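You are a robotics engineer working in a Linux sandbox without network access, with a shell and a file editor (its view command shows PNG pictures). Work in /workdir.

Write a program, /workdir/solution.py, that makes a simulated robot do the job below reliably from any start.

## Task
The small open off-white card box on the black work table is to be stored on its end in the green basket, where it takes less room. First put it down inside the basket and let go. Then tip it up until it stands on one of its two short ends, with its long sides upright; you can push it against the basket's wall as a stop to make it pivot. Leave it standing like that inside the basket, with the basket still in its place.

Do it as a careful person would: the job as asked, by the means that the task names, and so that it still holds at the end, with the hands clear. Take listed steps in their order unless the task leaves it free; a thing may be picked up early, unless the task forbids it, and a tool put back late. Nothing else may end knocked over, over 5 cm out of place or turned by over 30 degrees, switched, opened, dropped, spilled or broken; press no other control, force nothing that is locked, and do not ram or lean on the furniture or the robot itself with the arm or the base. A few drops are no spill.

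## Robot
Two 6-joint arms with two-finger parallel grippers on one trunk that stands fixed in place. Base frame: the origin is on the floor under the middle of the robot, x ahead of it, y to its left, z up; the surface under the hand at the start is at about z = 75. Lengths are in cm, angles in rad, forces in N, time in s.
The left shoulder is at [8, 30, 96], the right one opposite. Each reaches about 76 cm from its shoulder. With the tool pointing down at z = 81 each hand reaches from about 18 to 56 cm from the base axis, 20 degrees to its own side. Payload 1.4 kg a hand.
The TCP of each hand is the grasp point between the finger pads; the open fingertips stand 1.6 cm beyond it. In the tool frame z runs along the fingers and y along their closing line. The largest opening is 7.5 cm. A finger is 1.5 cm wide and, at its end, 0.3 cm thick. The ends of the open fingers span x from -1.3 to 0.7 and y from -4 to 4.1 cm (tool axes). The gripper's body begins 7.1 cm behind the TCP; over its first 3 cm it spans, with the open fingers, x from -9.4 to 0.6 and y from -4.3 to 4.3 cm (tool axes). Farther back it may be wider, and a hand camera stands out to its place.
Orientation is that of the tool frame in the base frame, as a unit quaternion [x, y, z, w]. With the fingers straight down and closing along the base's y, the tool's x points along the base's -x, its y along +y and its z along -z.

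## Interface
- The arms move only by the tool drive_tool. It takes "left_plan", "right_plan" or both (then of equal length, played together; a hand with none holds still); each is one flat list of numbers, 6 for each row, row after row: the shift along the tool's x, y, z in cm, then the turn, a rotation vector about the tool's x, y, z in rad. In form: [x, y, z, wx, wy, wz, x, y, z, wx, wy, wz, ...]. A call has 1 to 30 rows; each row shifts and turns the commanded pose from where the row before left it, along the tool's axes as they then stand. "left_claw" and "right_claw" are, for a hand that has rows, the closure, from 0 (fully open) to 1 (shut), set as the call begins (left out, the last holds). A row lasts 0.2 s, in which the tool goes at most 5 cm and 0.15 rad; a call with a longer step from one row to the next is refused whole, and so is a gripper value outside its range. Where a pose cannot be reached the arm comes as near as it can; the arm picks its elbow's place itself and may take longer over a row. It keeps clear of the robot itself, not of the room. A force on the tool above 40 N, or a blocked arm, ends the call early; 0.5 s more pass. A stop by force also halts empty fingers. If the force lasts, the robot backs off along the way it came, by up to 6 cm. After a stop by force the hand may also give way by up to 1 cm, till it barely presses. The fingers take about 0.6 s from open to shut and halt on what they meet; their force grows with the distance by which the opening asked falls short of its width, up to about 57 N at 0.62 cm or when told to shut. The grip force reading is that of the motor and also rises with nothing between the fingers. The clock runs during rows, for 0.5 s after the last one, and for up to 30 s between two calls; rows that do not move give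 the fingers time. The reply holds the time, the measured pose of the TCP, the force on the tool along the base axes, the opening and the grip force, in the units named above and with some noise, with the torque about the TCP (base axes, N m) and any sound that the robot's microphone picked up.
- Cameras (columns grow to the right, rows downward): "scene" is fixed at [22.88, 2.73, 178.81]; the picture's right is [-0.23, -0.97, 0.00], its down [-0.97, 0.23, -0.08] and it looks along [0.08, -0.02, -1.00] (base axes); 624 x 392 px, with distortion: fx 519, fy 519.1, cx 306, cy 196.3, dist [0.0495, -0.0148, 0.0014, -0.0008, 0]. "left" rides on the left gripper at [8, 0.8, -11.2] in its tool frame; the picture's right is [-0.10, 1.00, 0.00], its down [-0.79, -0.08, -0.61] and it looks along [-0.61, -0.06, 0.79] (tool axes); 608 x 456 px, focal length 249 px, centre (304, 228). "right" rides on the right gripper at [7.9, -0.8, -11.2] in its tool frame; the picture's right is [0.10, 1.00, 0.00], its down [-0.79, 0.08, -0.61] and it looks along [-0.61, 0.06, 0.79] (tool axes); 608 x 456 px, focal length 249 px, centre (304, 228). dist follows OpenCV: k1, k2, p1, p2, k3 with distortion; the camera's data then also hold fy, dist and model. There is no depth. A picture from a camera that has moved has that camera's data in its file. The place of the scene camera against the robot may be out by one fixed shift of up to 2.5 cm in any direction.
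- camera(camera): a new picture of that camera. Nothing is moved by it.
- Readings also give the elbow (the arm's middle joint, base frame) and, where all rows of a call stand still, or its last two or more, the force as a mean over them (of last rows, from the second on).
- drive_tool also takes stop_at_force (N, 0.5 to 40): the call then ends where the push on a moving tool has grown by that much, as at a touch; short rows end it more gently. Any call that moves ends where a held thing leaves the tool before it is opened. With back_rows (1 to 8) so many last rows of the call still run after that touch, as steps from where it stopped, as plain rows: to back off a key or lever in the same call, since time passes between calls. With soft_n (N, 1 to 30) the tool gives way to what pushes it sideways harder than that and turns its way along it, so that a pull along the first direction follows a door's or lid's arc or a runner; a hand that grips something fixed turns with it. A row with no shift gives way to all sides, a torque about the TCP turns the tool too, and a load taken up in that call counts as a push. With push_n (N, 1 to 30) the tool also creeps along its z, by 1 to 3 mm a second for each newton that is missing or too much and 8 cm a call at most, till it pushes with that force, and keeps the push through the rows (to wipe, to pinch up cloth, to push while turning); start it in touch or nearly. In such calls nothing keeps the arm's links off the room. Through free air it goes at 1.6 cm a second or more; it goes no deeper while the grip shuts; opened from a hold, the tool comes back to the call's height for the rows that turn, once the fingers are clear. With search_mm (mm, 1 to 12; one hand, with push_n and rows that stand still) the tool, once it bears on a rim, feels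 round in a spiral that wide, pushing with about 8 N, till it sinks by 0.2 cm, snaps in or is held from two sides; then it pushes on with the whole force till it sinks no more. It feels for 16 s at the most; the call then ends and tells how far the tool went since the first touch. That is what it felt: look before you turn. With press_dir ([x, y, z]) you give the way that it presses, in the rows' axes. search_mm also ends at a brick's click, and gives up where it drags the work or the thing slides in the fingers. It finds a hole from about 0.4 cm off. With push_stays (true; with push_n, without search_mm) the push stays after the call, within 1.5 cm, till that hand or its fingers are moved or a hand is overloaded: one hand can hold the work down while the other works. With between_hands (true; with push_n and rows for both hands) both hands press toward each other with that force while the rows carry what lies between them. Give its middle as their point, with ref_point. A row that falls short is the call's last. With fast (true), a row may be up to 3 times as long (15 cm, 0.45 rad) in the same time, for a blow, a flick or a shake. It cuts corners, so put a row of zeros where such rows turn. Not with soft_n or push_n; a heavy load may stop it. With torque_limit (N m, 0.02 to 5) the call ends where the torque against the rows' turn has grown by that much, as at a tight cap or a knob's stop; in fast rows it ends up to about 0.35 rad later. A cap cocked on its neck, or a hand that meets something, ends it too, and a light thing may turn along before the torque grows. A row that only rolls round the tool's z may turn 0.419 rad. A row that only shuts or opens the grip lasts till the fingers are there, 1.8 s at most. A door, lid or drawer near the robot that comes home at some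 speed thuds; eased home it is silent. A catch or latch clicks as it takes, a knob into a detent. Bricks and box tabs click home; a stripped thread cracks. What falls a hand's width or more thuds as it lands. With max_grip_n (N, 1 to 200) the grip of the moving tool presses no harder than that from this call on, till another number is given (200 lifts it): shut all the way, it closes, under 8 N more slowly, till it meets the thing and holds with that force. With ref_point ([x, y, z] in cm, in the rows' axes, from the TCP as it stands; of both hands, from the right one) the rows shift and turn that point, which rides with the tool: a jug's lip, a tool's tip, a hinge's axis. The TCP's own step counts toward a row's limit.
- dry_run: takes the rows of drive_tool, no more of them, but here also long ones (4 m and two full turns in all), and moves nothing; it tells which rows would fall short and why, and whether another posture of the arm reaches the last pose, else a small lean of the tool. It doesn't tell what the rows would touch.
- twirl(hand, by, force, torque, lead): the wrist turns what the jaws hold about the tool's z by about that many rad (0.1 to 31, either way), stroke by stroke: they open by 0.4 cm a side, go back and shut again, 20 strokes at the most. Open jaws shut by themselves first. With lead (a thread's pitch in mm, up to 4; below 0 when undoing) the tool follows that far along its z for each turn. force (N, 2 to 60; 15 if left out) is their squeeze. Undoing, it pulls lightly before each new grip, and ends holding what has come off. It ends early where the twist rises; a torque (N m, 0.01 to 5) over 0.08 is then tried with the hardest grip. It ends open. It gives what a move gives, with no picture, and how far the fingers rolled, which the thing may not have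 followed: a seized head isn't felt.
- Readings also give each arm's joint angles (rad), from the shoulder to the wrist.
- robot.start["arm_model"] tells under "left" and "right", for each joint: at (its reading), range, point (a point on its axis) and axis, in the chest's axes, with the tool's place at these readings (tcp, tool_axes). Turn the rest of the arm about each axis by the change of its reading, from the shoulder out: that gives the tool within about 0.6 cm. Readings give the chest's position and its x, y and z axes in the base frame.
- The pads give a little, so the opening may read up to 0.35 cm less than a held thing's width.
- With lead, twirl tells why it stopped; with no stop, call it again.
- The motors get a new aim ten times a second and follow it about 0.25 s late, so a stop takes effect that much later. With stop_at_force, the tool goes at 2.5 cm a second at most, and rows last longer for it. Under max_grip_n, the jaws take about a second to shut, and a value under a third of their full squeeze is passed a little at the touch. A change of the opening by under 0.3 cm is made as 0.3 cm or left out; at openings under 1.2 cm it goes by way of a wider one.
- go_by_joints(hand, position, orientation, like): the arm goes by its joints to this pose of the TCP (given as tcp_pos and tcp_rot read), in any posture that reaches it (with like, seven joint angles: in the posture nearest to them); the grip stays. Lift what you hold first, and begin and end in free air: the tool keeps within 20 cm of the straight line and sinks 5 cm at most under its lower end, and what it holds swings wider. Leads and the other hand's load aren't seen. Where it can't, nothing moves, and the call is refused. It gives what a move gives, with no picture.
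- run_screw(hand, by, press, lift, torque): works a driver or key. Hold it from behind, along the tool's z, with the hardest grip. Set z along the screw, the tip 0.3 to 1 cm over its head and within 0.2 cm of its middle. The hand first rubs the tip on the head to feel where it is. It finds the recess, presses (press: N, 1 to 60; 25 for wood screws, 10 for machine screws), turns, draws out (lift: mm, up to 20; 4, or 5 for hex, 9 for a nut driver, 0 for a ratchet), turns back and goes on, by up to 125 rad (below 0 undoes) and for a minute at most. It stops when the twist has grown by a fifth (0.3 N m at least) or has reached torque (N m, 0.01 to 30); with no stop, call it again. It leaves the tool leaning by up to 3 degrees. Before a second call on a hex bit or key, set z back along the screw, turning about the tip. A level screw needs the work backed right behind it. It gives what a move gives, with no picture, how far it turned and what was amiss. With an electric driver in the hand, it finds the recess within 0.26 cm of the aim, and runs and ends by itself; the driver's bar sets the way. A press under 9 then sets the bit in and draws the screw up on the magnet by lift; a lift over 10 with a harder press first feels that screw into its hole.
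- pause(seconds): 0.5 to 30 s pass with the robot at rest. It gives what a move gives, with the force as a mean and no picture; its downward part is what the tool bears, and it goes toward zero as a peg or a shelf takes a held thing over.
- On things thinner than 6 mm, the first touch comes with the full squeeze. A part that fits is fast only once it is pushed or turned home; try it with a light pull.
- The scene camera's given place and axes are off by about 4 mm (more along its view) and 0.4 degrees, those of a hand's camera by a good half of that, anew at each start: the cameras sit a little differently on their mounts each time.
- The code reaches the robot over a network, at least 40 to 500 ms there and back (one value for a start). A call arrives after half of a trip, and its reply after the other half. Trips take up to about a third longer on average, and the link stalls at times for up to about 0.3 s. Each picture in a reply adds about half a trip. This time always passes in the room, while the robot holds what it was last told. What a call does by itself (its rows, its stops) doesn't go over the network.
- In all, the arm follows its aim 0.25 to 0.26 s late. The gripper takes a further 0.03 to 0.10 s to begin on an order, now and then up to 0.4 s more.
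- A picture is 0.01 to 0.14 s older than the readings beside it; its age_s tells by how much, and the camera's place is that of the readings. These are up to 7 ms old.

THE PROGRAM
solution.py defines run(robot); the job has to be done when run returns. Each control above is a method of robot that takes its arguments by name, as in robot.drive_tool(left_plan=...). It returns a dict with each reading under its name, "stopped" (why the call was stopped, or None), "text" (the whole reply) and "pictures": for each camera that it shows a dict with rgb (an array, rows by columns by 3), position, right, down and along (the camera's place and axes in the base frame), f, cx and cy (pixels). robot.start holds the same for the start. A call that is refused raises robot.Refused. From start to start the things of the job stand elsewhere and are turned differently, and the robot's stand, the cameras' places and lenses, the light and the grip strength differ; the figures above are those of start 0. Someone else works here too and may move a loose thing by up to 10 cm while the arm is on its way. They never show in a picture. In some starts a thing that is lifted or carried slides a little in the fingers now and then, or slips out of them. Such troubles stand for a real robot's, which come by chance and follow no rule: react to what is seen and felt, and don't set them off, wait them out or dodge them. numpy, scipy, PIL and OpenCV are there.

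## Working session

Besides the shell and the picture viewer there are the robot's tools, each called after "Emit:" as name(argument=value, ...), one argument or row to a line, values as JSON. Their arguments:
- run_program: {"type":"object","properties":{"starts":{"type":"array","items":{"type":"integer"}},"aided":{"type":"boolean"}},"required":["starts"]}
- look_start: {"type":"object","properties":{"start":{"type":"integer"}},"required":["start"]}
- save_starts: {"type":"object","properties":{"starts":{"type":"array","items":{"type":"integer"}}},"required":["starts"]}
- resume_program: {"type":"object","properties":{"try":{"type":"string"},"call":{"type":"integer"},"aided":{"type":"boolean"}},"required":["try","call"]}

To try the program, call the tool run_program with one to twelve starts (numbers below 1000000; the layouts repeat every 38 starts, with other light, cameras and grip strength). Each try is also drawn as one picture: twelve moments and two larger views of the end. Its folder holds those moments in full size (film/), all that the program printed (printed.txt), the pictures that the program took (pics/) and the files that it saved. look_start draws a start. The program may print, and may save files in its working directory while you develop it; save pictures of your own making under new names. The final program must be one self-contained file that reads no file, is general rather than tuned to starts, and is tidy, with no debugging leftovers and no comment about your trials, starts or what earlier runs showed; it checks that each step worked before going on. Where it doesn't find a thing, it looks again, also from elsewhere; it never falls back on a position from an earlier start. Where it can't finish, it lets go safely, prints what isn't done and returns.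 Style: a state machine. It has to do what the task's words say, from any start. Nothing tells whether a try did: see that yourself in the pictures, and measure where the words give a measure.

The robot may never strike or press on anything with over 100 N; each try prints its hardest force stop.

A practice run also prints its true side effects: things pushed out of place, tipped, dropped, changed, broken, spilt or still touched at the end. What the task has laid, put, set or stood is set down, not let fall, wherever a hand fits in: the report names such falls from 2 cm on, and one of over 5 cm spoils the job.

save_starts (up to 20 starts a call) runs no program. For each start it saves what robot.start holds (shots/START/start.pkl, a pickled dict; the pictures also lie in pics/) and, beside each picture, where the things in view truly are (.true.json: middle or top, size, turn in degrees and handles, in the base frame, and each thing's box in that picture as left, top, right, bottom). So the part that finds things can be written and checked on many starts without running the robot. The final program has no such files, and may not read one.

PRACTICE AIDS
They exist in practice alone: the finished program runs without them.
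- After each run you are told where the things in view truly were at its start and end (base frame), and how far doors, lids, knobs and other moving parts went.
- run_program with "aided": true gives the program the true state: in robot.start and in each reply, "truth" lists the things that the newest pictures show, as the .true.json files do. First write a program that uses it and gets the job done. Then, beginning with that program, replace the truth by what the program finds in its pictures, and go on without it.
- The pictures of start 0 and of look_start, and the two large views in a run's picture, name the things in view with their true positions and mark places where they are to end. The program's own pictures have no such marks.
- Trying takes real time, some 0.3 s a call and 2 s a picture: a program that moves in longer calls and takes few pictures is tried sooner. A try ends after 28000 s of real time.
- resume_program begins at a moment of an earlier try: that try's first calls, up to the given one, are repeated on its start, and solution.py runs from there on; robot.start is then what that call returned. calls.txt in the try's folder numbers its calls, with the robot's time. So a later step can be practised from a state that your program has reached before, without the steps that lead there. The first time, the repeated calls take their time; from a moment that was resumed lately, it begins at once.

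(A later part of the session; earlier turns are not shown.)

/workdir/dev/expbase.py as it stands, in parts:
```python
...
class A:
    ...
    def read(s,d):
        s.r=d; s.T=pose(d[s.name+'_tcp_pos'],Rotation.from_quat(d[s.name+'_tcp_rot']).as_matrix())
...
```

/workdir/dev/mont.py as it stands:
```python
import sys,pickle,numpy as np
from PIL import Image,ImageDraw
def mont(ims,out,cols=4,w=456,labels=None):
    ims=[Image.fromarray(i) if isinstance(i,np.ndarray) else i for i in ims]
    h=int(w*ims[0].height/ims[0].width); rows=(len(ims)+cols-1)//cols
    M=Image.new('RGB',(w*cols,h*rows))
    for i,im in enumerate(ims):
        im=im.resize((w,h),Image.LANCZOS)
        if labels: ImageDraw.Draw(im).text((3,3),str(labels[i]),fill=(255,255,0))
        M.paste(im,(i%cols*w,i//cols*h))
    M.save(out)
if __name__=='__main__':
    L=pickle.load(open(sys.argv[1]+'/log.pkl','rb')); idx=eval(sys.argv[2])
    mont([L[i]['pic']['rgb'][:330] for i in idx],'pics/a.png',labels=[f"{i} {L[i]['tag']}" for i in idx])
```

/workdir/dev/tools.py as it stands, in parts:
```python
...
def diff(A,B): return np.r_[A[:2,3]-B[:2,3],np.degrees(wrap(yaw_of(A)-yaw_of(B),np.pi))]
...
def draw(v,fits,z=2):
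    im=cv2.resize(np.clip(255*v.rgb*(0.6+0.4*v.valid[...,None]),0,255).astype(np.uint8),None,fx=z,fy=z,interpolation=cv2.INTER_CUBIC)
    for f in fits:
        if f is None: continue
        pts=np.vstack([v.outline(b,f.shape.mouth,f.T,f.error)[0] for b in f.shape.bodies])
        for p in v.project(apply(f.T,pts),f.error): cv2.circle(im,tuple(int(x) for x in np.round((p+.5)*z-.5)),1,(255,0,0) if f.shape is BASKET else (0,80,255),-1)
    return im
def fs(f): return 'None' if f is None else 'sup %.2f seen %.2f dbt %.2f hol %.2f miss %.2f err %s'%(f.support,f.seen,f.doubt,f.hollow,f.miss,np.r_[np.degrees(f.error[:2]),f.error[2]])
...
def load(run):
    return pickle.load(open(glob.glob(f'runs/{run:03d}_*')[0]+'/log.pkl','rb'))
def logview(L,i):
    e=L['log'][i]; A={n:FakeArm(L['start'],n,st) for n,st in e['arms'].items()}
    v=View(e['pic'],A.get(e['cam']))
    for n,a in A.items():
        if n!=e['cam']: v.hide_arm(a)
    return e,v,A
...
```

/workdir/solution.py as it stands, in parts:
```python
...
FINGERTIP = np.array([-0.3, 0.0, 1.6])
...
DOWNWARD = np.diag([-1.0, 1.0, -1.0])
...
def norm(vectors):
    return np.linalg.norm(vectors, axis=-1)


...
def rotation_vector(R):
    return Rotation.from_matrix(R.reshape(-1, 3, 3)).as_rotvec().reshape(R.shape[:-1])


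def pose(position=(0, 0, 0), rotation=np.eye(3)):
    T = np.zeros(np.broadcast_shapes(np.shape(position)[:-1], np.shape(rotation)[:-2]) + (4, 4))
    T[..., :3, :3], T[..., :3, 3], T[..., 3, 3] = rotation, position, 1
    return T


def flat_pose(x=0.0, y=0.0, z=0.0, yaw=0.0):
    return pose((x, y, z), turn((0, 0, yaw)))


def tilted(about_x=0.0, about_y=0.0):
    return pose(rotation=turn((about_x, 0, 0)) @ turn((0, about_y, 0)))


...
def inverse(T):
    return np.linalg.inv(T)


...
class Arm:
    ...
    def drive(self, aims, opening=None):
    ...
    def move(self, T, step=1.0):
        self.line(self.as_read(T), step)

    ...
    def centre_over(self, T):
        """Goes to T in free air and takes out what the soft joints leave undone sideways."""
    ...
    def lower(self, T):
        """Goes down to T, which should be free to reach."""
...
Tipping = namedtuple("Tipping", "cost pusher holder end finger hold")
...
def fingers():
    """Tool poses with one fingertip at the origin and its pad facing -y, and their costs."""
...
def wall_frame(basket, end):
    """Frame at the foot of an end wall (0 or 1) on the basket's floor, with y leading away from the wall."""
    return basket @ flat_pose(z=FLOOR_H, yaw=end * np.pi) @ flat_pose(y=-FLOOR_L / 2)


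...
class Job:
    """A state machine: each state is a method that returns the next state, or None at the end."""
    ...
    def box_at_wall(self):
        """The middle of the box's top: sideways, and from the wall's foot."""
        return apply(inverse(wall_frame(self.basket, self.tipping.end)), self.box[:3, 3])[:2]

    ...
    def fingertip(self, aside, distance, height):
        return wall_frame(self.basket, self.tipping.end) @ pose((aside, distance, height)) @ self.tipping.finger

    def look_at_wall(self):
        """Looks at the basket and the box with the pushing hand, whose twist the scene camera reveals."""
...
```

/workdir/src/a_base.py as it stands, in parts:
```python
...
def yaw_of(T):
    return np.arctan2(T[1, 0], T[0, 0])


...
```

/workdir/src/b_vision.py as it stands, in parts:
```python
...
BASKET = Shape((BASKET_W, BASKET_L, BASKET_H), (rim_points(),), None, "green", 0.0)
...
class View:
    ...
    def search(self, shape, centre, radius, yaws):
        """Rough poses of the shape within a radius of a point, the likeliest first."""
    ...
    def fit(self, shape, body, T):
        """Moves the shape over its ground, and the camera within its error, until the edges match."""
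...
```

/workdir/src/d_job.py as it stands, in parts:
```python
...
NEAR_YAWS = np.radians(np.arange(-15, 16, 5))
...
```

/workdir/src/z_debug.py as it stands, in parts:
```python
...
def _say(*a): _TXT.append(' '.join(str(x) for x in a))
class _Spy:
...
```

```bash
cd /workdir; cat > dev/bk.py <<'E'
from tools import *
ims=[];lab=[]
for run,s,i in eval(sys.argv[1]):
    L=pickle.load(open(f'runs/{run:03d}_start{s}/log.pkl','rb')); e,v,A=logview(L,i); S=e['basket']
    G=[S]+v.search(BASKET,S[:3,3],6,yaw_of(S)+NEAR_YAWS)[:2]
    F=[v.fit(BASKET,BASKET.bodies[0],g) for g in G]
    for g,f in zip(G,F): print(run,s,i,diff(g,S),'->',f and diff(f.T,S),fs(f))
    f=max(filter(None,F),key=merit,default=None)
    ims.append(draw(v,[f],1)); lab.append((s,i,e['cam']))
mont(ims,'pics/a.png',cols=3,w=600,labels=lab)
E
python3 dev/bk.py "[(16,3,13),(16,3,21),(16,3,23)]"; for s in 25 2; do echo == $s; grep -v "fit lean" runs/016_start$s/trace.txt | awk '/\] (hold)/{p=1} p' | head -72 ; done | cut -c1-130
```

```text
16 3 13 [0. 0. 0.] -> [-1.35 -0.73 -2.74] sup 0.71 seen 0.76 dbt 0.04 hol 0.00 miss 0.47 err [ 2.23  2.1  -0.99]
16 3 13 [ 0.36 -4.01 -5.  ] -> [-1.52 -2.84 -2.83] sup 0.83 seen 0.74 dbt 0.04 hol 0.00 miss 0.41 err [ 0.8   6.15 -1.03]
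16 3 13 [-0.66 -1.68 -5.  ] -> [-1.35 -0.73 -2.74] sup 0.71 seen 0.76 dbt 0.04 hol 0.00 miss 0.46 err [ 2.23  2.1  -0.99]
16 3 21 [0. 0. 0.] -> [-2.34  2.06 -2.94] sup 0.63 seen 0.54 dbt 0.18 hol 0.00 miss 0.58 err [ 1.36  4.78 -1.17]
16 3 21 [ 1.39 -1.14  0.  ] -> [ 0.8  -0.95 -2.37] sup 0.49 seen 0.82 dbt 0.06 hol 0.00 miss 0.70 err [ 1.98  1.25 -0.26]
16 3 21 [-0.67 -1.67 -5.  ] -> [-0.84 -1.62 -2.41] sup 0.55 seen 0.79 dbt 0.02 hol 0.00 miss 0.63 err [ 0.33  0.88 -0.16]
16 3 23 [0. 0. 0.] -> [-0.96 -2.03 -1.63] sup 0.51 seen 0.86 dbt 0.03 hol 0.00 miss 0.85 err [-2.64  3.   -0.47]
16 3 23 [ 1.83 -1.07  0.  ] -> [ 0.94 -0.91 -2.25] sup 0.48 seen 0.87 dbt 0.07 hol 0.00 miss 0.72 err [ 1.78  1.49 -0.22]
16 3 23 [ 4.71 -0.2  15.  ] -> [ 4.35 -1.24  6.71] sup 0.30 seen 0.89 dbt 0.09 hol 0.00 miss 0.99 err [-2.07 -3.77  0.26]
== 25
[23] hold box (40.9 -28.8 75.4 y-23) bk (43.1 -23.2 75.0 y-21)
    r 6 at [ 41.91 -25.31  88.29] lag [-0.1  -0.19  0.29] op 3.96 [42.8, -23.4, 78.0]
    l 41 at [ 45.95 -17.19  87.26] lag [0.12 0.05 0.39] op 0.0 [42.8, -23.4, 78.0]
  pic 6 left TRUE box [40.8, -28.9, 77.1] 155.0 t0 bk [42.8, -23.4, 78.0] 158.0 t0
    fit basket None
    l 3 at [ 45.99 -17.35  84.79] lag [ 0.16 -0.11  0.92] op 0.0 [42.8, -23.4, 78.0]
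    l 10 at [ 46.28 -16.31  78.41] lag [ 0.14 -0.4   0.96] op 0.0 [42.8, -23.4, 78.0]
    l 4 at [ 46.72 -16.72  78.34] lag [ 0.57 -1.09  2.42] op 0.0 [43.1, -23.8, 78.0]
    l 8 at [ 47.08 -16.85  78.69] lag [ 2.51 -3.03  5.77] op 0.0 [43.4, -23.9, 78.6]
  !! Setback("the left hand did not meet the basket's floor")
[31] recover box (40.9 -28.8 75.4 y-23) bk (43.1 -23.2 75.0 y-21)
    l 8 at [ 46.84 -16.58  78.35] lag [ 0.49 -0.72  1.93] op 0.0 
    l 13 at [ 45.58 -16.8   82.6 ] lag [-0.25  0.44 -1.27] op 0.0 
    l 4 at [ 45.7  -16.85  85.76] lag [-0.13  0.39 -1.24] op 0.0 
[34] survey box (40.9 -28.8 75.4 y-23) bk (43.1 -23.2 75.0 y-21)
    l 41 at [ 23.87  46.54 100.91] lag [ 0.31  0.18 -0.09] op 0.0 
    r 14 at [ 23.69 -46.28 100.84] lag [ 0.13  0.08 -0.16] op 3.96 
  pic 7 scene TRUE box [41.8, -29.0, 77.1] 158.0 t0 bk [43.5, -23.4, 78.0] 160.0 t0
    fit basket (44.0 -23.3 75.0 y160) sup 1.00 seen 1.00 dbt 0.18 hol 0.00 miss 0.06 err [ 0.01 -0.   -0.25]
    fit lying None
[38] scan box (40.9 -28.8 75.4 y-23) bk (44.0 -23.3 75.0 y-20)
    r 13 at [ 42.63 -28.85  94.24] lag [-0.22 -0.12  0.24] op 3.96 
  pic 8 right TRUE box [41.8, -29.0, 77.1] 158.0 t0 bk [43.5, -23.4, 78.0] 160.0 t0
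    fit basket (43.6 -23.2 75.0 y162) sup 1.00 seen 0.92 dbt 0.03 hol 0.00 miss 0.08 err [-0.46 -2.29  0.19]
    fit lying (42.0 -28.9 75.4 y159) sup 1.00 seen 1.00 dbt 0.04 hol 0.99 miss 0.19 err [-0.56 -2.26  0.22]
[40] plan box (42.0 -28.9 75.4 y-21) bk (43.6 -23.2 75.0 y-18)
[40] hold box (42.0 -28.9 75.4 y-21) bk (43.6 -23.2 75.0 y-18)
    r 4 at [ 42.96 -25.18  88.68] lag [ 0.27 -0.1   0.68] op 3.96 [43.5, -23.4, 78.0]
    l 41 at [ 46.05 -17.    87.22] lag [-0.03  0.28  0.35] op 0.0 [43.5, -23.4, 78.0]
  pic 9 left TRUE box [41.8, -29.0, 77.1] 158.0 t0 bk [43.5, -23.4, 78.0] 160.0 t0
    fit basket (43.0 -24.9 75.0 y-21) sup 0.88 seen 0.66 dbt 0.05 hol 0.00 miss 0.32 err [ 2.97  3.22 -1.12]
    l 3 at [ 45.97 -18.87  85.57] lag [0.18 0.31 0.58] op 0.0 [43.5, -23.4, 78.0]
    l 1 at [ 45.74 -19.17  85.42] lag [0.14 0.31 0.43] op 0.0 [43.5, -23.4, 78.0]
    l 9 at [ 46.15 -18.58  80.05] lag [ 0.03 -0.3   0.98] op 0.0 [43.5, -23.4, 78.0]
    l 6 at [ 46.46 -18.3   78.5 ] lag [ 0.23 -0.64  1.49] op 0.0 [43.6, -23.4, 78.0]
    l 8 at [ 46.34 -18.77  78.39] lag [ 1.65 -2.95  4.38] op 0.0 [43.7, -23.2, 78.0]
[49] get_behind box (42.0 -28.9 75.4 y-21) bk (43.0 -24.9 75.0 y-21)
  pic 10 right TRUE box [41.9, -28.7, 77.1] 157.0 t0 bk [43.7, -23.2, 78.0] 159.0 t0
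    fit basket (43.8 -23.2 75.0 y-19) sup 1.00 seen 0.63 dbt 0.03 hol 0.00 miss 0.12 err [-0.41 -1.99  0.15]
    fit lying (42.1 -28.8 75.4 y158) sup 1.00 seen 1.00 dbt 0.03 hol 0.97 miss 0.31 err [-0.49 -2.05  0.16]
    r 5 tip [ 0.52 12.6   7.19] lag [0.25 0.01 0.68] box [0.29 6.72 1.7 ] t0 y-2 sh 0.0 h 7.2 l 5.9 hold [17.58  1.88]
    r 1 tip [ 0.19 12.58  6.88] lag [0.19 0.   0.38] box [0.29 6.72 1.7 ] t0 y-2 sh 0.0 h 6.9 l 5.9 hold [17.58  1.89]
    r 9 tip [ 0.45 12.67  1.09] lag [0.36 0.08 0.72] box [0.29 6.72 1.7 ] t0 y-2 sh 0.0 h 1.1 l 6.0 hold [17.59  1.89]
    r 1 tip [ 0.21 12.5   0.62] lag [ 0.3  -0.01  0.64] box [0.38 6.76 1.7 ] t0 y-2 sh 0.0 h 0.7 l 5.7 hold [17.6   1.89]
[54] tip_up box (42.1 -28.8 75.4 y-22) bk (43.8 -23.3 75.0 y-20)
    r 14 tip [0.22 8.25 0.7 ] lag [-0.03  1.01  0.14] box [0.63 4.17 1.7 ] t0 y0 sh 0.0 h 0.8 l 4.1 hold [17.59  1.89]
    r 8 tip [0.14 7.97 2.95] lag [-0.1   1.13 -0.51] box [0.55 3.82 2.9 ] t15 y0 sh 0.0 h 0.7 l 4.0 hold [17.59  1.89]
    r 6 tip [0.15 7.79 5.12] lag [-0.09  1.82 -0.19] box [0.58 3.73 4.  ] t29 y0 sh 0.0 h 0.8 l 4.1 hold [17.58  1.89]
    r 4 tip [0.12 7.27 6.54] lag [-0.12  2.28 -0.01] box [0.46 3.62 4.7 ] t39 y-1 sh -0.1 h 0.8 l 4.1 hold [17.41  1.89]
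    r 3 tip [0.14 6.89 7.37] lag [-0.1   2.55  0.2 ] box [0.53 3.44 5.1 ] t45 y0 sh -0.1 h 0.8 l 4.1 hold [17.4   1.89]
    r 2 tip [0.13 6.77 7.75] lag [-0.11  2.35  0.01] box [0.47 3.31 5.3 ] t47 y0 sh -0.1 h 0.8 l 4.2 hold [17.38  1.89]
    r 2 tip [0.06 4.5  7.69] lag [-0.18  0.33 -0.26] box [0.54 5.46 1.7 ] t0 y-1 sh -0.1 h 7.7 l -0.8 hold [17.39  1.88]
    r 2 tip [0.2  4.01 7.67] lag [-0.03  0.33 -0.03] box [0.54 5.46 1.7 ] t0 y-1 sh -0.1 h 7.7 l -1.3 hold [17.4   1.87]
    r 2 tip [0.23 3.45 7.59] lag [-0.    0.26 -0.09] box [0.54 5.46 1.7 ] t0 y-1 sh -0.1 h 7.6 l -1.9 hold [17.4   1.87]
    r 2 tip [0.16 3.03 7.48] lag [-0.07  0.34 -0.12] box [0.54 5.46 1.7 ] t0 y-1 sh -0.1 h 7.5 l -2.3 hold [17.41  1.87]
    r 2 tip [0.24 2.56 7.31] lag [ 0.01  0.36 -0.03] box [0.54 5.46 1.7 ] t0 y-1 sh -0.1 h 7.4 l -2.8 hold [17.42  1.87]
    r 2 tip [0.16 2.   7.17] lag [-0.07  0.29 -0.04] box [0.54 5.46 1.7 ] t0 y-1 sh -0.1 h 7.2 l -3.3 hold [17.42  1.87]
    r 2 tip [0.2  1.52 7.11] lag [-0.03  0.32 -0.1 ] box [0.54 5.46 1.7 ] t0 y-1 sh -0.1 h 7.2 l -3.8 hold [17.43  1.87]
    r 2 tip [0.13 1.04 7.06] lag [-0.1   0.32 -0.15] box [0.54 5.46 1.7 ] t0 y-1 sh -0.1 h 7.1 l -4.3 hold [17.43  1.87]
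    r 2 tip [0.15 0.51 7.08] lag [-0.08  0.29 -0.13] box [0.54 5.46 1.7 ] t0 y-1 sh -0.1 h 7.1 l -4.8 hold [17.44  1.87]
    r 9 tip [ 0.03  0.33 10.13] lag [-0.19  0.31 -0.37] box [0.54 5.46 1.7 ] t0 y-1 sh -0.0 h 10.2 l -5.1 hold [17.45  1.87]
    r 7 tip [ 0.15  5.97 13.9 ] lag [-0.08 -0.04 -0.11] box [0.54 5.46 1.7 ] t0 y-1 sh -0.0 h 13.9 l 0.5 hold [17.47  1.87]
[71] check box (41.0 -31.8 75.4 y-20) bk (43.8 -23.3 75.0 y-20)
  pic 11 right TRUE box [41.7, -30.0, 77.1] 159.0 t0 bk [43.6, -23.2, 78.0] 160.0 t0
    fit basket (43.5 -22.9 75.0 y-19) sup 1.00 seen 0.67 dbt 0.03 hol 0.00 miss 0.12 err [-0.25 -1.67  0.16]
    fit lying (41.7 -29.8 75.4 y161) sup 1.00 seen 1.00 dbt 0.04 hol 0.93 miss 0.30 err [-0.45 -1.75  0.19]
[72] try_again box (41.7 -29.8 75.4 y-20) bk (43.6 -22.9 75.0 y-20)
[72] get_behind box (41.7 -29.8 75.4 y-20) bk (43.6 -22.9 75.0 y-20)
  pic 12 right TRUE box [41.7, -30.0, 77.1] 159.0 t0 bk [43.6, -23.2, 78.0] 160.0 t0
    fit basket (43.5 -22.9 75.0 y-19) sup 1.00 seen 0.68 dbt 0.03 hol 0.00 miss 0.12 err [-0.22 -1.64  0.15]
    fit lying (41.7 -29.8 75.4 y161) sup 1.00 seen 1.00 dbt 0.04 hol 0.96 miss 0.30 err [-0.42 -1.71  0.19]
    r 10 tip [ 0.9  11.33  7.26] lag [0.3  0.09 0.75] box [0.54 5.46 1.7 ] t0 y-1 sh 0.0 h 7.3 l 5.9 hold [17.26  1.87]
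== 2
[21] hold box (38.0 -16.7 75.4 y161) bk (40.6 -10.2 75.0 y-19)
    l 5 at [43.83 -2.28 86.4 ] lag [-0.14  0.09 -0.58] op 0.0 [39.4, -11.1, 78.0]
    r 19 at [ 39.23 -13.32  88.21] lag [-0.06 -0.28  0.21] op 3.91 [39.4, -11.1, 78.0]
  pic 6 left TRUE box [36.8, -17.5, 77.1] -21.0 t0 bk [39.4, -11.1, 78.0] -21.0 t0
    fit basket (40.6 -10.7 75.0 y-19) sup 0.86 seen 0.60 dbt 0.05 hol 0.00 miss 0.37 err [-1.74 -3.35  0.54]
    l 4 at [44.02 -2.63 83.74] lag [0.07 0.22 0.31] op 0.0 [39.4, -11.1, 78.0]
    l 9 at [44.41 -1.94 78.29] lag [ 0.1  -0.09  0.66] op 0.0 [39.4, -11.1, 78.0]
    l 5 at [44.48 -1.73 76.47] lag [ 0.2  -0.19  0.7 ] op 0.0 [39.4, -11.1, 78.0]
    l 8 at [45.05 -2.27 76.12] lag [ 2.62 -2.26  3.35] op 0.0 [40.1, -11.7, 78.0]
[28] get_behind box (38.0 -16.7 75.4 y161) bk (40.6 -10.7 75.0 y-19)
  pic 7 right TRUE box [37.6, -18.2, 77.2] -20.0 t0 bk [40.1, -11.7, 78.0] -20.0 t0
    fit basket (40.3 -12.2 75.0 y-18) sup 0.99 seen 0.71 dbt 0.03 hol 0.00 miss 0.16 err [ 1.94 -1.14  0.36]
    fit lying (37.9 -18.7 75.4 y162) sup 1.00 seen 0.95 dbt 0.03 hol 1.00 miss 0.24 err [ 1.93 -1.22  0.36]
    r 6 tip [-0.35 11.42  6.77] lag [-0.09 -0.03  0.25] box [-0.13  5.54  1.7 ] t0 y0 sh 0.0 h 6.8 l 5.9 hold [23.53  1.25]
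    r 9 tip [ 0.01 11.79  0.92] lag [0.17 0.3  0.55] box [-0.03  5.57  1.9 ] t2 y0 sh 0.0 h 0.6 l 6.2 hold [23.53  1.25]
    r 1 tip [-0.18 11.68  0.75] lag [0.23 0.53 0.58] box [-0.03  5.57  1.8 ] t1 y0 sh 0.0 h 0.6 l 6.1 hold [23.53  1.25]
[32] tip_up box (37.6 -18.6 75.4 y159) bk (40.3 -12.3 75.0 y-21)
    r 10 tip [0.02 8.61 0.86] lag [0.26 1.34 0.25] box [0.16 4.15 1.7 ] t0 y0 sh 0.0 h 0.9 l 4.5 hold [23.52  1.24]
    r 8 tip [-0.06  8.13  3.04] lag [ 0.18  1.28 -0.46] box [0.21 3.74 2.8 ] t15 y0 sh 0.0 h 0.8 l 4.3 hold [23.5   1.24]
    r 6 tip [-0.04  7.93  5.16] lag [ 0.18  1.96 -0.18] box [0.21 3.74 4.  ] t29 y0 sh 0.0 h 0.7 l 4.2 hold [23.49  1.24]
    r 4 tip [0.01 7.45 6.71] lag [0.24 2.47 0.13] box [0.24 3.65 4.8 ] t39 y0 sh -0.1 h 0.8 l 4.2 hold [23.45  1.26]
    r 3 tip [0.05 7.05 7.47] lag [0.27 2.59 0.27] box [0.22 3.43 5.2 ] t45 y0 sh -0.1 h 0.7 l 4.2 hold [23.4   1.26]
    r 3 tip [0.06 6.9  7.83] lag [ 0.28  2.31 -0.03] box [0.25 3.33 5.3 ] t48 y0 sh -0.1 h 0.7 l 4.3 hold [23.39  1.26]
    r 2 tip [0.   5.74 8.11] lag [ 0.23  1.35 -0.04] box [0.16 3.3  4.5 ] t55 y0 sh -0.1 h 1.7 l 4.4 hold [23.39  1.26]
    r 2 tip [0.06 5.17 8.44] lag [0.3  1.29 0.13] box [0.22 3.11 4.5 ] t61 y0 sh -0.1 h 1.8 l 4.5 hold [23.39  1.25]
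    r 2 tip [0.   4.53 8.67] lag [0.24 1.16 0.13] box [0.11 2.85 4.6 ] t67 y0 sh -0.1 h 1.7 l 4.4 hold [23.39  1.25]
    r 2 tip [-0.01  3.84  8.81] lag [0.23 0.98 0.06] box [0.11 2.54 4.5 ] t74 y0 sh -0.1 h 1.6 l 4.5 hold [23.39  1.25]
    r 2 tip [-0.06  3.02  8.9 ] lag [0.18 0.68 0.04] box [0.03 2.19 4.5 ] t80 y0 sh -0.1 h 1.6 l 4.5 hold [23.39  1.25]
    r 2 tip [-0.09  2.34  8.82] lag [0.16 0.51 0.06] box [0.04 1.87 4.3 ] t86 y0 sh -0.1 h 1.5 l 4.5 hold [23.4   1.25]
    r 3 tip [-0.12  1.79  8.63] lag [0.13 0.46 0.48] box [-0.08  1.62  4.2 ] t90 y0 sh -0.1 h 1.5 l 4.4 hold [23.4   1.25]
    r 3 tip [-0.09  1.76  8.58] lag [0.15 0.9  0.78] box [-0.08  1.62  4.2 ] t90 y0 sh -0.1 h 1.5 l 4.4 hold [23.4   1.25]
    r 2 tip [-0.07  1.51  8.62] lag [0.17 1.13 0.85] box [-0.05  1.52  4.2 ] t92 y0 sh -0.1 h 1.5 l 4.4 hold [23.4   1.24]
    r 2 tip [-0.09  1.06  8.7 ] lag [0.15 1.18 0.87] box [-0.07  1.3   4.3 ] t95 y0 sh -0.1 h 1.5 l 4.4 hold [23.4   1.24]
    r 8 tip [-0.62  0.47  9.9 ] lag [-0.32 -0.1  -0.6 ] box [-0.03  7.91  1.7 ] t0 y0 sh -0.1 h 10.0 l -7.4 hold [23.41  1.24]
    r 7 tip [-0.44  6.02 14.07] lag [-0.18  0.01  0.05] box [-0.03  7.91  1.7 ] t0 y0 sh -0.1 h 14.1 l -1.8 hold [23.41  1.24]
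[50] check box (36.8 -20.5 75.4 y-21) bk (40.3 -12.3 75.0 y-21)
  pic 8 right TRUE box [38.5, -16.1, 77.1] -20.0 t0 bk [40.1, -11.8, 78.0] -20.0 t0
    fit basket (40.0 -12.0 75.0 y-18) sup 0.97 seen 0.77 dbt 0.03 hol 0.00 miss 0.13 err [ 2.14 -1.53  0.37]
    fit lying (38.4 -16.5 75.4 y162) sup 1.00 seen 1.00 dbt 0.04 hol 0.88 miss 0.23 err [ 2.08 -1.55  0.39]
[51] try_again box (38.6 -16.6 75.4 y-21) bk (40.5 -12.3 75.0 y-21)
  !! Setback('the box did not stay up')
[51] recover box (38.6 -16.6 75.4 y-21) bk (40.5 -12.3 75.0 y-21)
    l 8 at [44.47 -1.82 76.65] lag [-0.04 -0.09  0.38] op 0.0 
    l 13 at [43.86 -2.57 82.56] lag [-0.09  0.28 -0.87] op 0.0 
    l 4 at [43.8  -2.68 85.99] lag [-0.15  0.17 -1.01] op 0.0 
[54] survey box (38.6 -16.6 75.4 y-21) bk (40.5 -12.3 75.0 y-21)
    l 30 at [ 23.91  46.46 100.83] lag [ 0.37  0.09 -0.17] op 0.0 
    r 14 at [ 23.5  -46.19 100.58] lag [-0.06  0.16 -0.42] op 3.91 
  pic 9 scene TRUE box [38.2, -15.7, 77.1] -19.0 t0 bk [39.6, -11.3, 78.0] -19.0 t0
    fit basket (39.7 -11.5 75.0 y-19) sup 1.00 seen 1.00 dbt 0.11 hol 0.00 miss 0.17 err [ 0.05 -0.01 -0.74]
    fit lying (38.1 -15.6 75.4 y161) sup 1.00 seen 1.00 dbt 0.18 hol 1.00 miss 0.56 err [ 0.05 -0.01 -0.8 ]
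[57] plan box (38.1 -15.6 75.4 y-19) bk (39.7 -11.5 75.0 y-19)
[57] hold box (38.1 -15.6 75.4 y-19) bk (39.7 -11.5 75.0 y-19)
    r 20 at [ 39.16 -12.28  88.21] lag [-0.11 -0.34  0.21] op 3.91 [39.6, -11.3, 78.0]
    l 30 at [41.62 -2.72 87.1 ] lag [-0.    0.39  0.12] op 0.0 [39.6, -11.3, 78.0]
  pic 10 left TRUE box [38.2, -15.7, 77.1] -19.0 t0 bk [39.6, -11.3, 78.0] -19.0 t0
    fit basket (40.7 -10.9 75.0 y-17) sup 0.85 seen 0.78 dbt 0.04 hol 0.00 miss 0.32 err [-1.84 -3.34  0.6 ]
    l 4 at [42.22 -2.4  83.61] lag [-0.13  0.08  0.23] op 0.0 [39.6, -11.3, 78.0]
    l 9 at [43.24 -1.42 78.27] lag [ 0.37 -0.09  0.62] op 0.0 [39.6, -11.3, 78.0]
    l 5 at [42.74 -1.17 76.46] lag [ 0.38 -0.02  0.7 ] op 0.0 [39.6, -11.3, 78.0]
    l 8 at [43.31 -1.9  76.14] lag [ 2.78 -2.3   3.38] op 0.0 [40.2, -11.9, 78.0]
[64] get_behind box (38.1 -15.6 75.4 y-19) bk (40.7 -10.9 75.0 y-17)
  pic 11 right TRUE box [38.8, -16.3, 77.2] -18.0 t0 bk [40.2, -11.8, 78.0] -18.0 t0
    fit basket (40.4 -12.4 75.0 y-16) sup 1.00 seen 0.68 dbt 0.03 hol 0.00 miss 0.11 err [ 1.98 -0.93  0.44]
    fit lying (39.0 -16.7 75.4 y164) sup 1.00 seen 0.93 dbt 0.03 hol 0.96 miss 0.24 err [ 2.01 -0.94  0.43]
    r 6 tip [-0.19 14.1   6.9 ] lag [-0.13  0.28  0.38] box [0.03 7.88 1.7 ] t0 y0 sh 0.0 h 6.9 l 6.2 hold [23.47  1.32]
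    r 1 tip [-0.09 13.89  6.82] lag [-0.16  0.34  0.3 ] box [0.03 7.88 1.7 ] t0 y0 sh 0.0 h 6.9 l 6.0 hold [23.47  1.32]
    r 9 tip [ 0.11 13.79  0.99] lag [0.01 0.31 0.61] box [0.15 7.82 1.8 ] t2 y0 sh 0.0 h 0.7 l 5.9 hold [23.48  1.31]
    r 1 tip [ 0.06 13.83  0.94] lag [0.13 0.31 0.81] box [0.25 7.85 1.8 ] t1 y0 sh 0.0 h 0.8 l 6.0 hold [23.48  1.31]
[69] tip_up box (38.8 -16.7 75.4 y-19) bk (40.4 -12.4 75.0 y-19)
    r 16 tip [0.1  8.7  0.91] lag [0.15 1.43 0.29] box [0.28 4.18 1.7 ] t0 y0 sh 0.0 h 1.0 l 4.5 hold [23.47  1.31]
    r 8 tip [0.02 8.18 2.98] lag [ 0.07  1.33 -0.51] box [0.22 3.74 2.8 ] t14 y0 sh 0.0 h 0.8 l 4.4 hold [23.46  1.31]
```

View /workdir/pics/a.png

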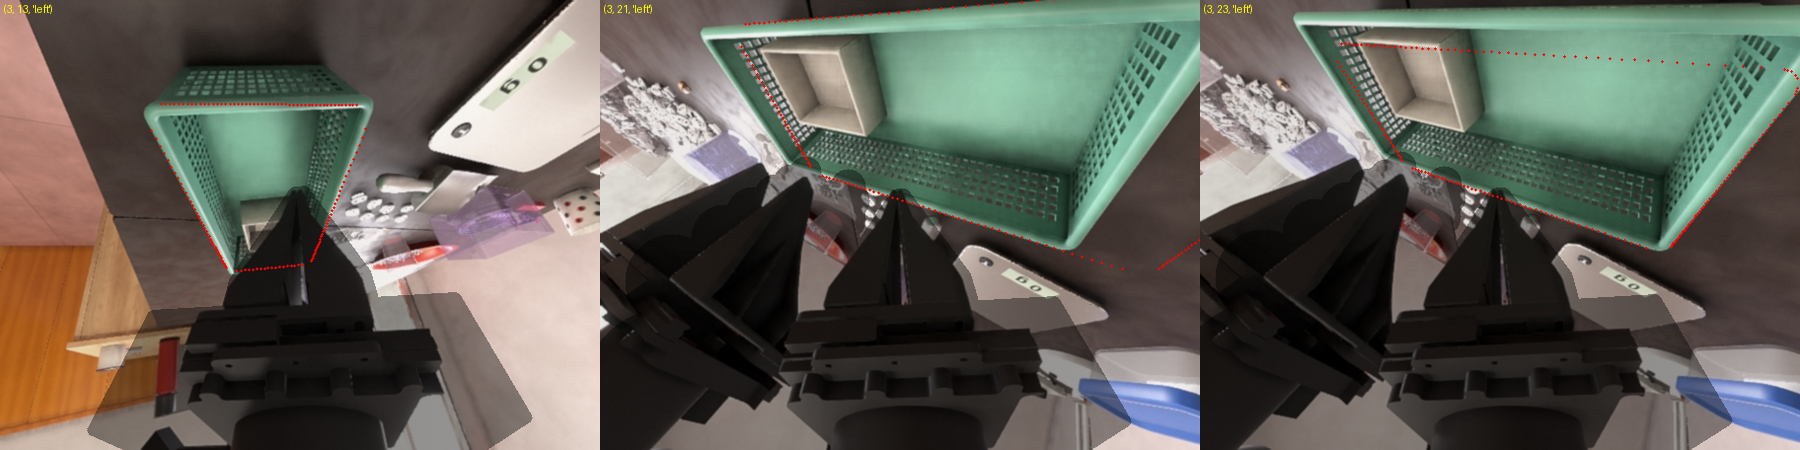

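```bash
cd /workdir; cat > dev/mkexp.py <<'E'
"""mkexp.py run start expfile : solution.py = sources + debug + experiment, with the run's arm model."""
import sys,pickle,glob
run,s,f=sys.argv[1:4]
L=pickle.load(open(f'runs/{int(run):03d}_start{s}/log.pkl','rb'))
src=''.join(open(x).read() for x in sorted(glob.glob('src/[a-d]_*.py'))+['src/z_debug.py'])
src+='\nMODEL=%r\n'%L['start']['arm_model']+'''
def run(robot):
    r=_Spy(robot); r.start=dict(robot.start,arm_model=MODEL); j=Job(r); _J[0]=j; j.now='init'
    try: experiment(j)
    except Exception: _tb.print_exc(); _say(_tb.format_exc())
    finally:
        open('trace.txt','w').write('\\n'.join(_TXT)+'\\n'); _pk.dump(dict(log=_LOG,start={k:v for k,v in r.start.items() if k!='pictures'}),open('log.pkl','wb'))
'''+open(f).read()
open('solution.py','w').write(src)
E
cat > dev/e1.py <<'E'
def experiment(j):
    L,R=j.arms; R.aim=pose(-np.array([0.27,-0.1,0.68]))@R.read
    j.basket=flat_pose(43.8,-23.2,75,np.radians(-19)); j.box=flat_pose(42.1,-28.8,75.4,np.radians(-22)); j.basket_yaw=np.radians(-20); j.put_down=True
    W=wall_frame(j.basket,0); cur=inverse(W)@R.read
    F,_=fingers(); k=np.argmin([norm(rotation_vector(f[:3,:3].T@cur[:3,:3])) for f in F]); flip=int(k>=len(F)//2); _say('finger',k,flip)
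    def finger(lean): return tilted(np.radians(lean))@flat_pose(yaw=flip*np.pi)@pose(rotation=DOWNWARD)@pose(-FINGERTIP)
    j.tipping=Tipping(0,R,L,0,finger(0),None)
    R.drive(np.array([R.aim]*5),0)
    for lean in (0,20):
        j.tipping=j.tipping._replace(finger=finger(lean)); j.now='x'
        R.move(j.fingertip(0,12,12)); j.look_at_wall(); j.now='get_behind'
        a,m=j.box_at_wall(); _say('LEAN',lean,'z',j.fingertip(0,0,0)[:3,2])
        R.centre_over(j.fingertip(a,m+4.25+3.2,6)); R.lower(j.fingertip(a,m+4.25+3.2,0.7)); j.now='tip_up'
        for z in (0.5,1.1,1.7,2.3,2.9):
            R.move(j.fingertip(a,11.8,z+0.5)); R.move(j.fingertip(a,11.8,z-0.35),0.4)
            R.move(j.fingertip(a,8.0+(0.7 if lean else 0)*(3.5-z)*0.6,z-0.1),0.4)
        R.move(j.fingertip(a,12,3))
E
python3 dev/mkexp.py 16 25 dev/e1.py; sed -n 47,51p runs/016_start25/calls.txt
```

```text
47 115.2 s drive_tool
48 117.0 s drive_tool
49 119.3 s drive_tool
50 119.4 s camera
51 121.7 s drive_tool
```

Emit:
resume_program(
  try="016_start25",
  call=49,
  aided=true,
)

```text
start 25: the program ran to its end; ended at 193 s after 44 calls; force stops 0; side effects: green basket is still touched; picture: runs/017_start25/film.png
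truly, at the start (base frame, cm): small white box middle [43.9, 13.1, 76.7], turned -173.0 degrees; green basket top [42.6, -23.4, 75.4], turned 158.0 degrees; green basket middle [42.6, -23.4, 78.0], turned 158.0 degrees; bench scale tare button middle [63.4, -18.5, 76.9], slid to -0.0 (shut 0.0, open 0.2); finished cord lock middle [61.4, -32.6, 75.4], turned -134.0 degrees; finished cord lock middle [62.8, -35.8, 75.4], turned -51.0 degrees; finished cord lock middle [64.6, -33.4, 75.4], turned 119.0 degrees; finished cord lock middle [65.8, -36.9, 75.4], turned 81.0 degrees
truly, at the end (base frame, cm): small white box middle [41.1, -30.9, 77.1], turned 159.0 degrees; green basket top [43.7, -23.0, 75.4], turned 159.0 degrees; green basket middle [43.7, -23.0, 78.0], turned 159.0 degrees; bench scale tare button middle [63.4, -18.5, 76.9], slid to -0.0 (shut 0.0, open 0.2); finished cord lock middle [61.4, -32.6, 75.4], turned -134.0 degrees; finished cord lock middle [62.8, -35.8, 75.4], turned -51.0 degrees; finished cord lock middle [64.6, -33.4, 75.4], turned 119.0 degrees; parts scoop middle [69.8, -26.2, 77.1], turned 180.0 degrees; bench scale middle [72.0, -13.0, 75.9], turned -90.0 degrees; finished cord lock middle [65.8, -36.9, 75.4], turned 81.0 degrees; finished cord lock middle [68.5, -34.4, 75.4], turned -86.0 degrees; finished cord lock middle [69.6, -37.1, 75.4], turned 70.0 degrees; finished cord lock middle [72.1, -33.6, 75.4], turned 19.0 degrees; spring stock bag middle [67.2, -44.5, 76.1]; finished cord lock middle [73.7, -37.1, 75.4], turned 153.0 degrees; lid middle [69.0, 7.0, 80.9], turned -180.0 degrees
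truly, parts that move: bench scale tare button slides from 0 (shut) to 2 (open) mm: -0 at the start, -0 to -0 on the way, -0 at the end; cord lock button slides from 0 (shut) to 4 (open) mm: -0 at the start, -0 to -0 on the way, -0 at the end
```

```bash
cd /workdir; grep -v "fit lean" runs/017*/trace.txt | cut -c1-125
```

```text
finger 9 0
    r 5 at [ 42.79 -25.11  88.39] lag [ 0.22 -0.07  0.53] op 0.0 
    r 3 at [ 43.47 -23.81  89.4 ] lag [ 0.12 -0.23  0.4 ] op 0.0 
  pic 0 right TRUE box [41.9, -28.7, 77.1] 157.0 t0 bk [43.7, -23.2, 78.0] 159.0 t0
    fit basket (43.8 -23.3 75.0 y-19) sup 1.00 seen 0.65 dbt 0.03 hol 0.00 miss 0.14 err [-0.52 -2.07  0.16]
    fit lying (42.1 -28.8 75.4 y158) sup 1.00 seen 1.00 dbt 0.03 hol 1.00 miss 0.23 err [-0.48 -2.21  0.15]
LEAN 0 z [ 0.  0. -1.]
    r 7 tip [ 0.35 13.99  6.58] lag [ 0.12 -0.25  0.58] box [0.29 6.72 1.7 ] t0 y-2 sh 0.0 h 6.6 l 7.3 hold [17.65  2.99]
    r 1 tip [ 0.21 14.27  6.56] lag [ 0.09 -0.22  0.56] box [0.29 6.72 1.7 ] t0 y-2 sh 0.0 h 6.6 l 7.6 hold [17.65  2.98]
    r 9 tip [ 0.57 14.44  1.13] lag [ 0.41 -0.03  0.78] box [0.33 6.63 1.7 ] t0 y-2 sh 0.0 h 1.2 l 7.8 hold [17.67  2.98]
    r 1 tip [ 0.24 14.26  0.57] lag [ 0.4  -0.02  0.64] box [0.33 6.63 1.7 ] t0 y-2 sh 0.0 h 0.6 l 7.6 hold [17.67  2.98]
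    r 3 tip [ 0.22 11.96  0.73] lag [ 0.01  0.18 -0.26] box [0.33 6.63 1.7 ] t0 y-2 sh 0.0 h 0.8 l 5.3 hold [17.67  2.99]
    r 3 tip [ 0.39 11.97  0.49] lag [0.15 0.19 0.34] box [0.33 6.63 1.7 ] t0 y-2 sh 0.0 h 0.5 l 5.3 hold [17.68  2.98]
    r 10 tip [-0.02  9.16  0.57] lag [-0.24  1.14  0.18] box [0.35 4.06 1.9 ] t2 y0 sh 0.0 h 0.2 l 5.0 hold [17.68  2.99]
    r 4 tip [ 0.33 11.84  2.  ] lag [0.09 0.03 0.4 ] box [0.4  4.19 1.7 ] t0 y0 sh 0.0 h 2.0 l 7.6 hold [17.71  3.  ]
    r 3 tip [ 0.35 11.87  1.36] lag [0.11 0.06 0.61] box [0.4  4.19 1.7 ] t0 y0 sh 0.0 h 1.4 l 7.7 hold [17.71  2.99]
    r 10 tip [0.08 8.98 1.02] lag [-0.14  0.96  0.03] box [0.44 4.1  1.9 ] t2 y0 sh 0.0 h 0.7 l 4.8 hold [17.72  3.  ]
    r 4 tip [ 0.33 11.8   2.65] lag [ 0.1  -0.01  0.45] box [0.4  4.19 1.7 ] t0 y0 sh 0.0 h 2.7 l 7.6 hold [17.72  2.99]
    r 3 tip [ 0.47 11.85  2.  ] lag [0.23 0.04 0.65] box [0.4  4.19 1.7 ] t0 y0 sh 0.0 h 2.0 l 7.7 hold [17.72  2.99]
    r 10 tip [0.03 8.78 1.63] lag [-0.19  0.77  0.04] box [0.44 4.1  1.9 ] t2 y0 sh 0.0 h 1.3 l 4.7 hold [17.72  2.99]
    r 4 tip [ 0.23 11.85  3.24] lag [-0.01  0.05  0.44] box [0.4  4.19 1.7 ] t0 y0 sh 0.0 h 3.3 l 7.7 hold [17.73  2.99]
    r 3 tip [ 0.33 11.9   2.57] lag [0.09 0.1  0.62] box [0.4  4.19 1.7 ] t0 y0 sh 0.0 h 2.6 l 7.7 hold [17.73  2.99]
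    r 10 tip [-0.09  8.75  2.09] lag [-0.3   0.74 -0.1 ] box [0.44 4.1  1.9 ] t2 y0 sh 0.0 h 1.8 l 4.7 hold [17.74  2.99]
    r 4 tip [ 0.11 11.85  3.66] lag [-0.12  0.04  0.26] box [0.4  4.19 1.7 ] t0 y0 sh 0.0 h 3.7 l 7.7 hold [17.75  2.99]
    r 3 tip [ 0.34 11.91  3.16] lag [0.1  0.1  0.61] box [0.4  4.19 1.7 ] t0 y0 sh 0.0 h 3.2 l 7.7 hold [17.75  2.99]
    r 10 tip [-0.08  8.7   2.62] lag [-0.29  0.7  -0.17] box [0.44 4.1  1.9 ] t2 y0 sh 0.0 h 2.3 l 4.6 hold [17.76  3.  ]
    r 5 tip [ 0.09 11.93  3.22] lag [-0.13 -0.08  0.22] box [0.4  4.19 1.7 ] t0 y0 sh 0.0 h 3.3 l 7.7 hold [17.76  3.  ]
    r 9 at [ 42.99 -24.08  88.24] lag [-0.16  0.13 -0.52] op 0.0 
  pic 1 right TRUE box [41.1, -31.0, 77.1] 159.0 t0 bk [43.7, -23.1, 78.0] 159.0 t0
    fit basket (43.9 -23.1 75.0 y-20) sup 1.00 seen 0.72 dbt 0.02 hol 0.00 miss 0.15 err [-0.63 -1.27  0.1 ]
    fit lying (41.4 -31.1 75.4 y160) sup 0.99 seen 1.00 dbt 0.02 hol 0.97 miss 0.27 err [-0.69 -1.29  0.11]
LEAN 20 z [ 0.12  0.32 -0.94]
    r 6 tip [ 0.32 11.73  6.55] lag [0.05 0.16 0.55] box [0.4  4.19 1.7 ] t0 y0 sh 0.0 h 6.6 l 7.5 hold [17.55  3.  ]
    r 9 tip [ 0.32 11.55  1.  ] lag [0.1  0.14 0.65] box [0.44 4.1  1.7 ] t0 y0 sh 0.0 h 1.0 l 7.4 hold [17.56  3.  ]
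    r 1 tip [ 0.33 11.55  0.99] lag [0.15 0.12 0.95] box [0.44 4.1  1.7 ] t0 y0 sh 0.0 h 1.0 l 7.5 hold [17.56  3.  ]
    r 2 tip [ 0.06 11.65  1.06] lag [-0.2  -0.14  0.06] box [0.44 4.1  1.7 ] t0 y0 sh 0.0 h 1.1 l 7.5 hold [17.57  2.99]
    r 3 tip [ 0.14 11.64  0.97] lag [-0.12 -0.14  0.82] box [0.4  4.19 1.7 ] t0 y0 sh 0.0 h 1.0 l 7.4 hold [17.57  3.  ]
    r 7 tip [ 0.06 10.74  1.14] lag [-0.19  1.43  0.72] box [0.44 4.1  1.7 ] t0 y0 sh 0.0 h 1.2 l 6.6 hold [17.57  3.  ]
    r 3 tip [-0.12 11.63  1.34] lag [-0.36 -0.15 -0.25] box [0.44 4.1  1.7 ] t0 y0 sh 0.0 h 1.4 l 7.5 hold [17.57  3.  ]
    r 3 tip [ 0.23 11.8   1.23] lag [-0.03  0.01  0.48] box [0.4  4.19 1.7 ] t0 y0 sh 0.0 h 1.3 l 7.6 hold [17.57  3.  ]
    r 8 tip [ 0.15 10.    1.2 ] lag [-0.11  0.96  0.19] box [0.44 4.1  1.8 ] t0 y0 sh 0.0 h 1.1 l 5.9 hold [17.58  3.  ]
    r 4 tip [-0.25 11.54  1.58] lag [-0.48 -0.24 -0.61] box [0.4  4.19 1.7 ] t0 y0 sh 0.0 h 1.6 l 7.3 hold [17.58  3.  ]
    r 3 tip [ 0.08 11.68  1.57] lag [-0.17 -0.11  0.22] box [0.4  4.19 1.7 ] t0 y0 sh 0.0 h 1.6 l 7.5 hold [17.58  3.  ]
    r 8 tip [0.22 9.77 1.59] lag [-0.03  0.99 -0.02] box [0.44 4.1  1.9 ] t2 y0 sh 0.0 h 1.2 l 5.7 hold [17.58  3.  ]
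    r 4 tip [-0.14 11.61  2.21] lag [-0.37 -0.17 -0.58] box [0.4  4.19 1.7 ] t0 y0 sh 0.0 h 2.3 l 7.4 hold [17.58  2.98]
    r 3 tip [ 0.18 11.72  2.17] lag [-0.08 -0.07  0.22] box [0.4  4.19 1.7 ] t0 y0 sh 0.0 h 2.2 l 7.5 hold [17.58  2.98]
    r 9 tip [0.35 9.41 2.23] lag [0.09 0.89 0.02] box [0.44 4.1  1.9 ] t2 y0 sh 0.0 h 1.9 l 5.3 hold [17.58  2.98]
    r 4 tip [-0.1  11.57  2.82] lag [-0.34 -0.21 -0.57] box [0.4  4.19 1.7 ] t0 y0 sh 0.0 h 2.9 l 7.4 hold [17.59  2.98]
    r 3 tip [ 0.18 11.71  2.77] lag [-0.07 -0.08  0.22] box [0.4  4.19 1.7 ] t0 y0 sh 0.0 h 2.8 l 7.5 hold [17.59  2.98]
    r 9 tip [0.43 9.08 2.69] lag [ 0.17  0.82 -0.12] box [0.35 4.06 1.9 ] t2 y0 sh 0.0 h 2.4 l 5.0 hold [17.59  2.98]
    r 4 tip [ 0.34 11.91  3.19] lag [ 0.08 -0.08  0.19] box [0.4  4.19 1.7 ] t0 y0 sh 0.0 h 3.2 l 7.7 hold [17.59  2.98]
```

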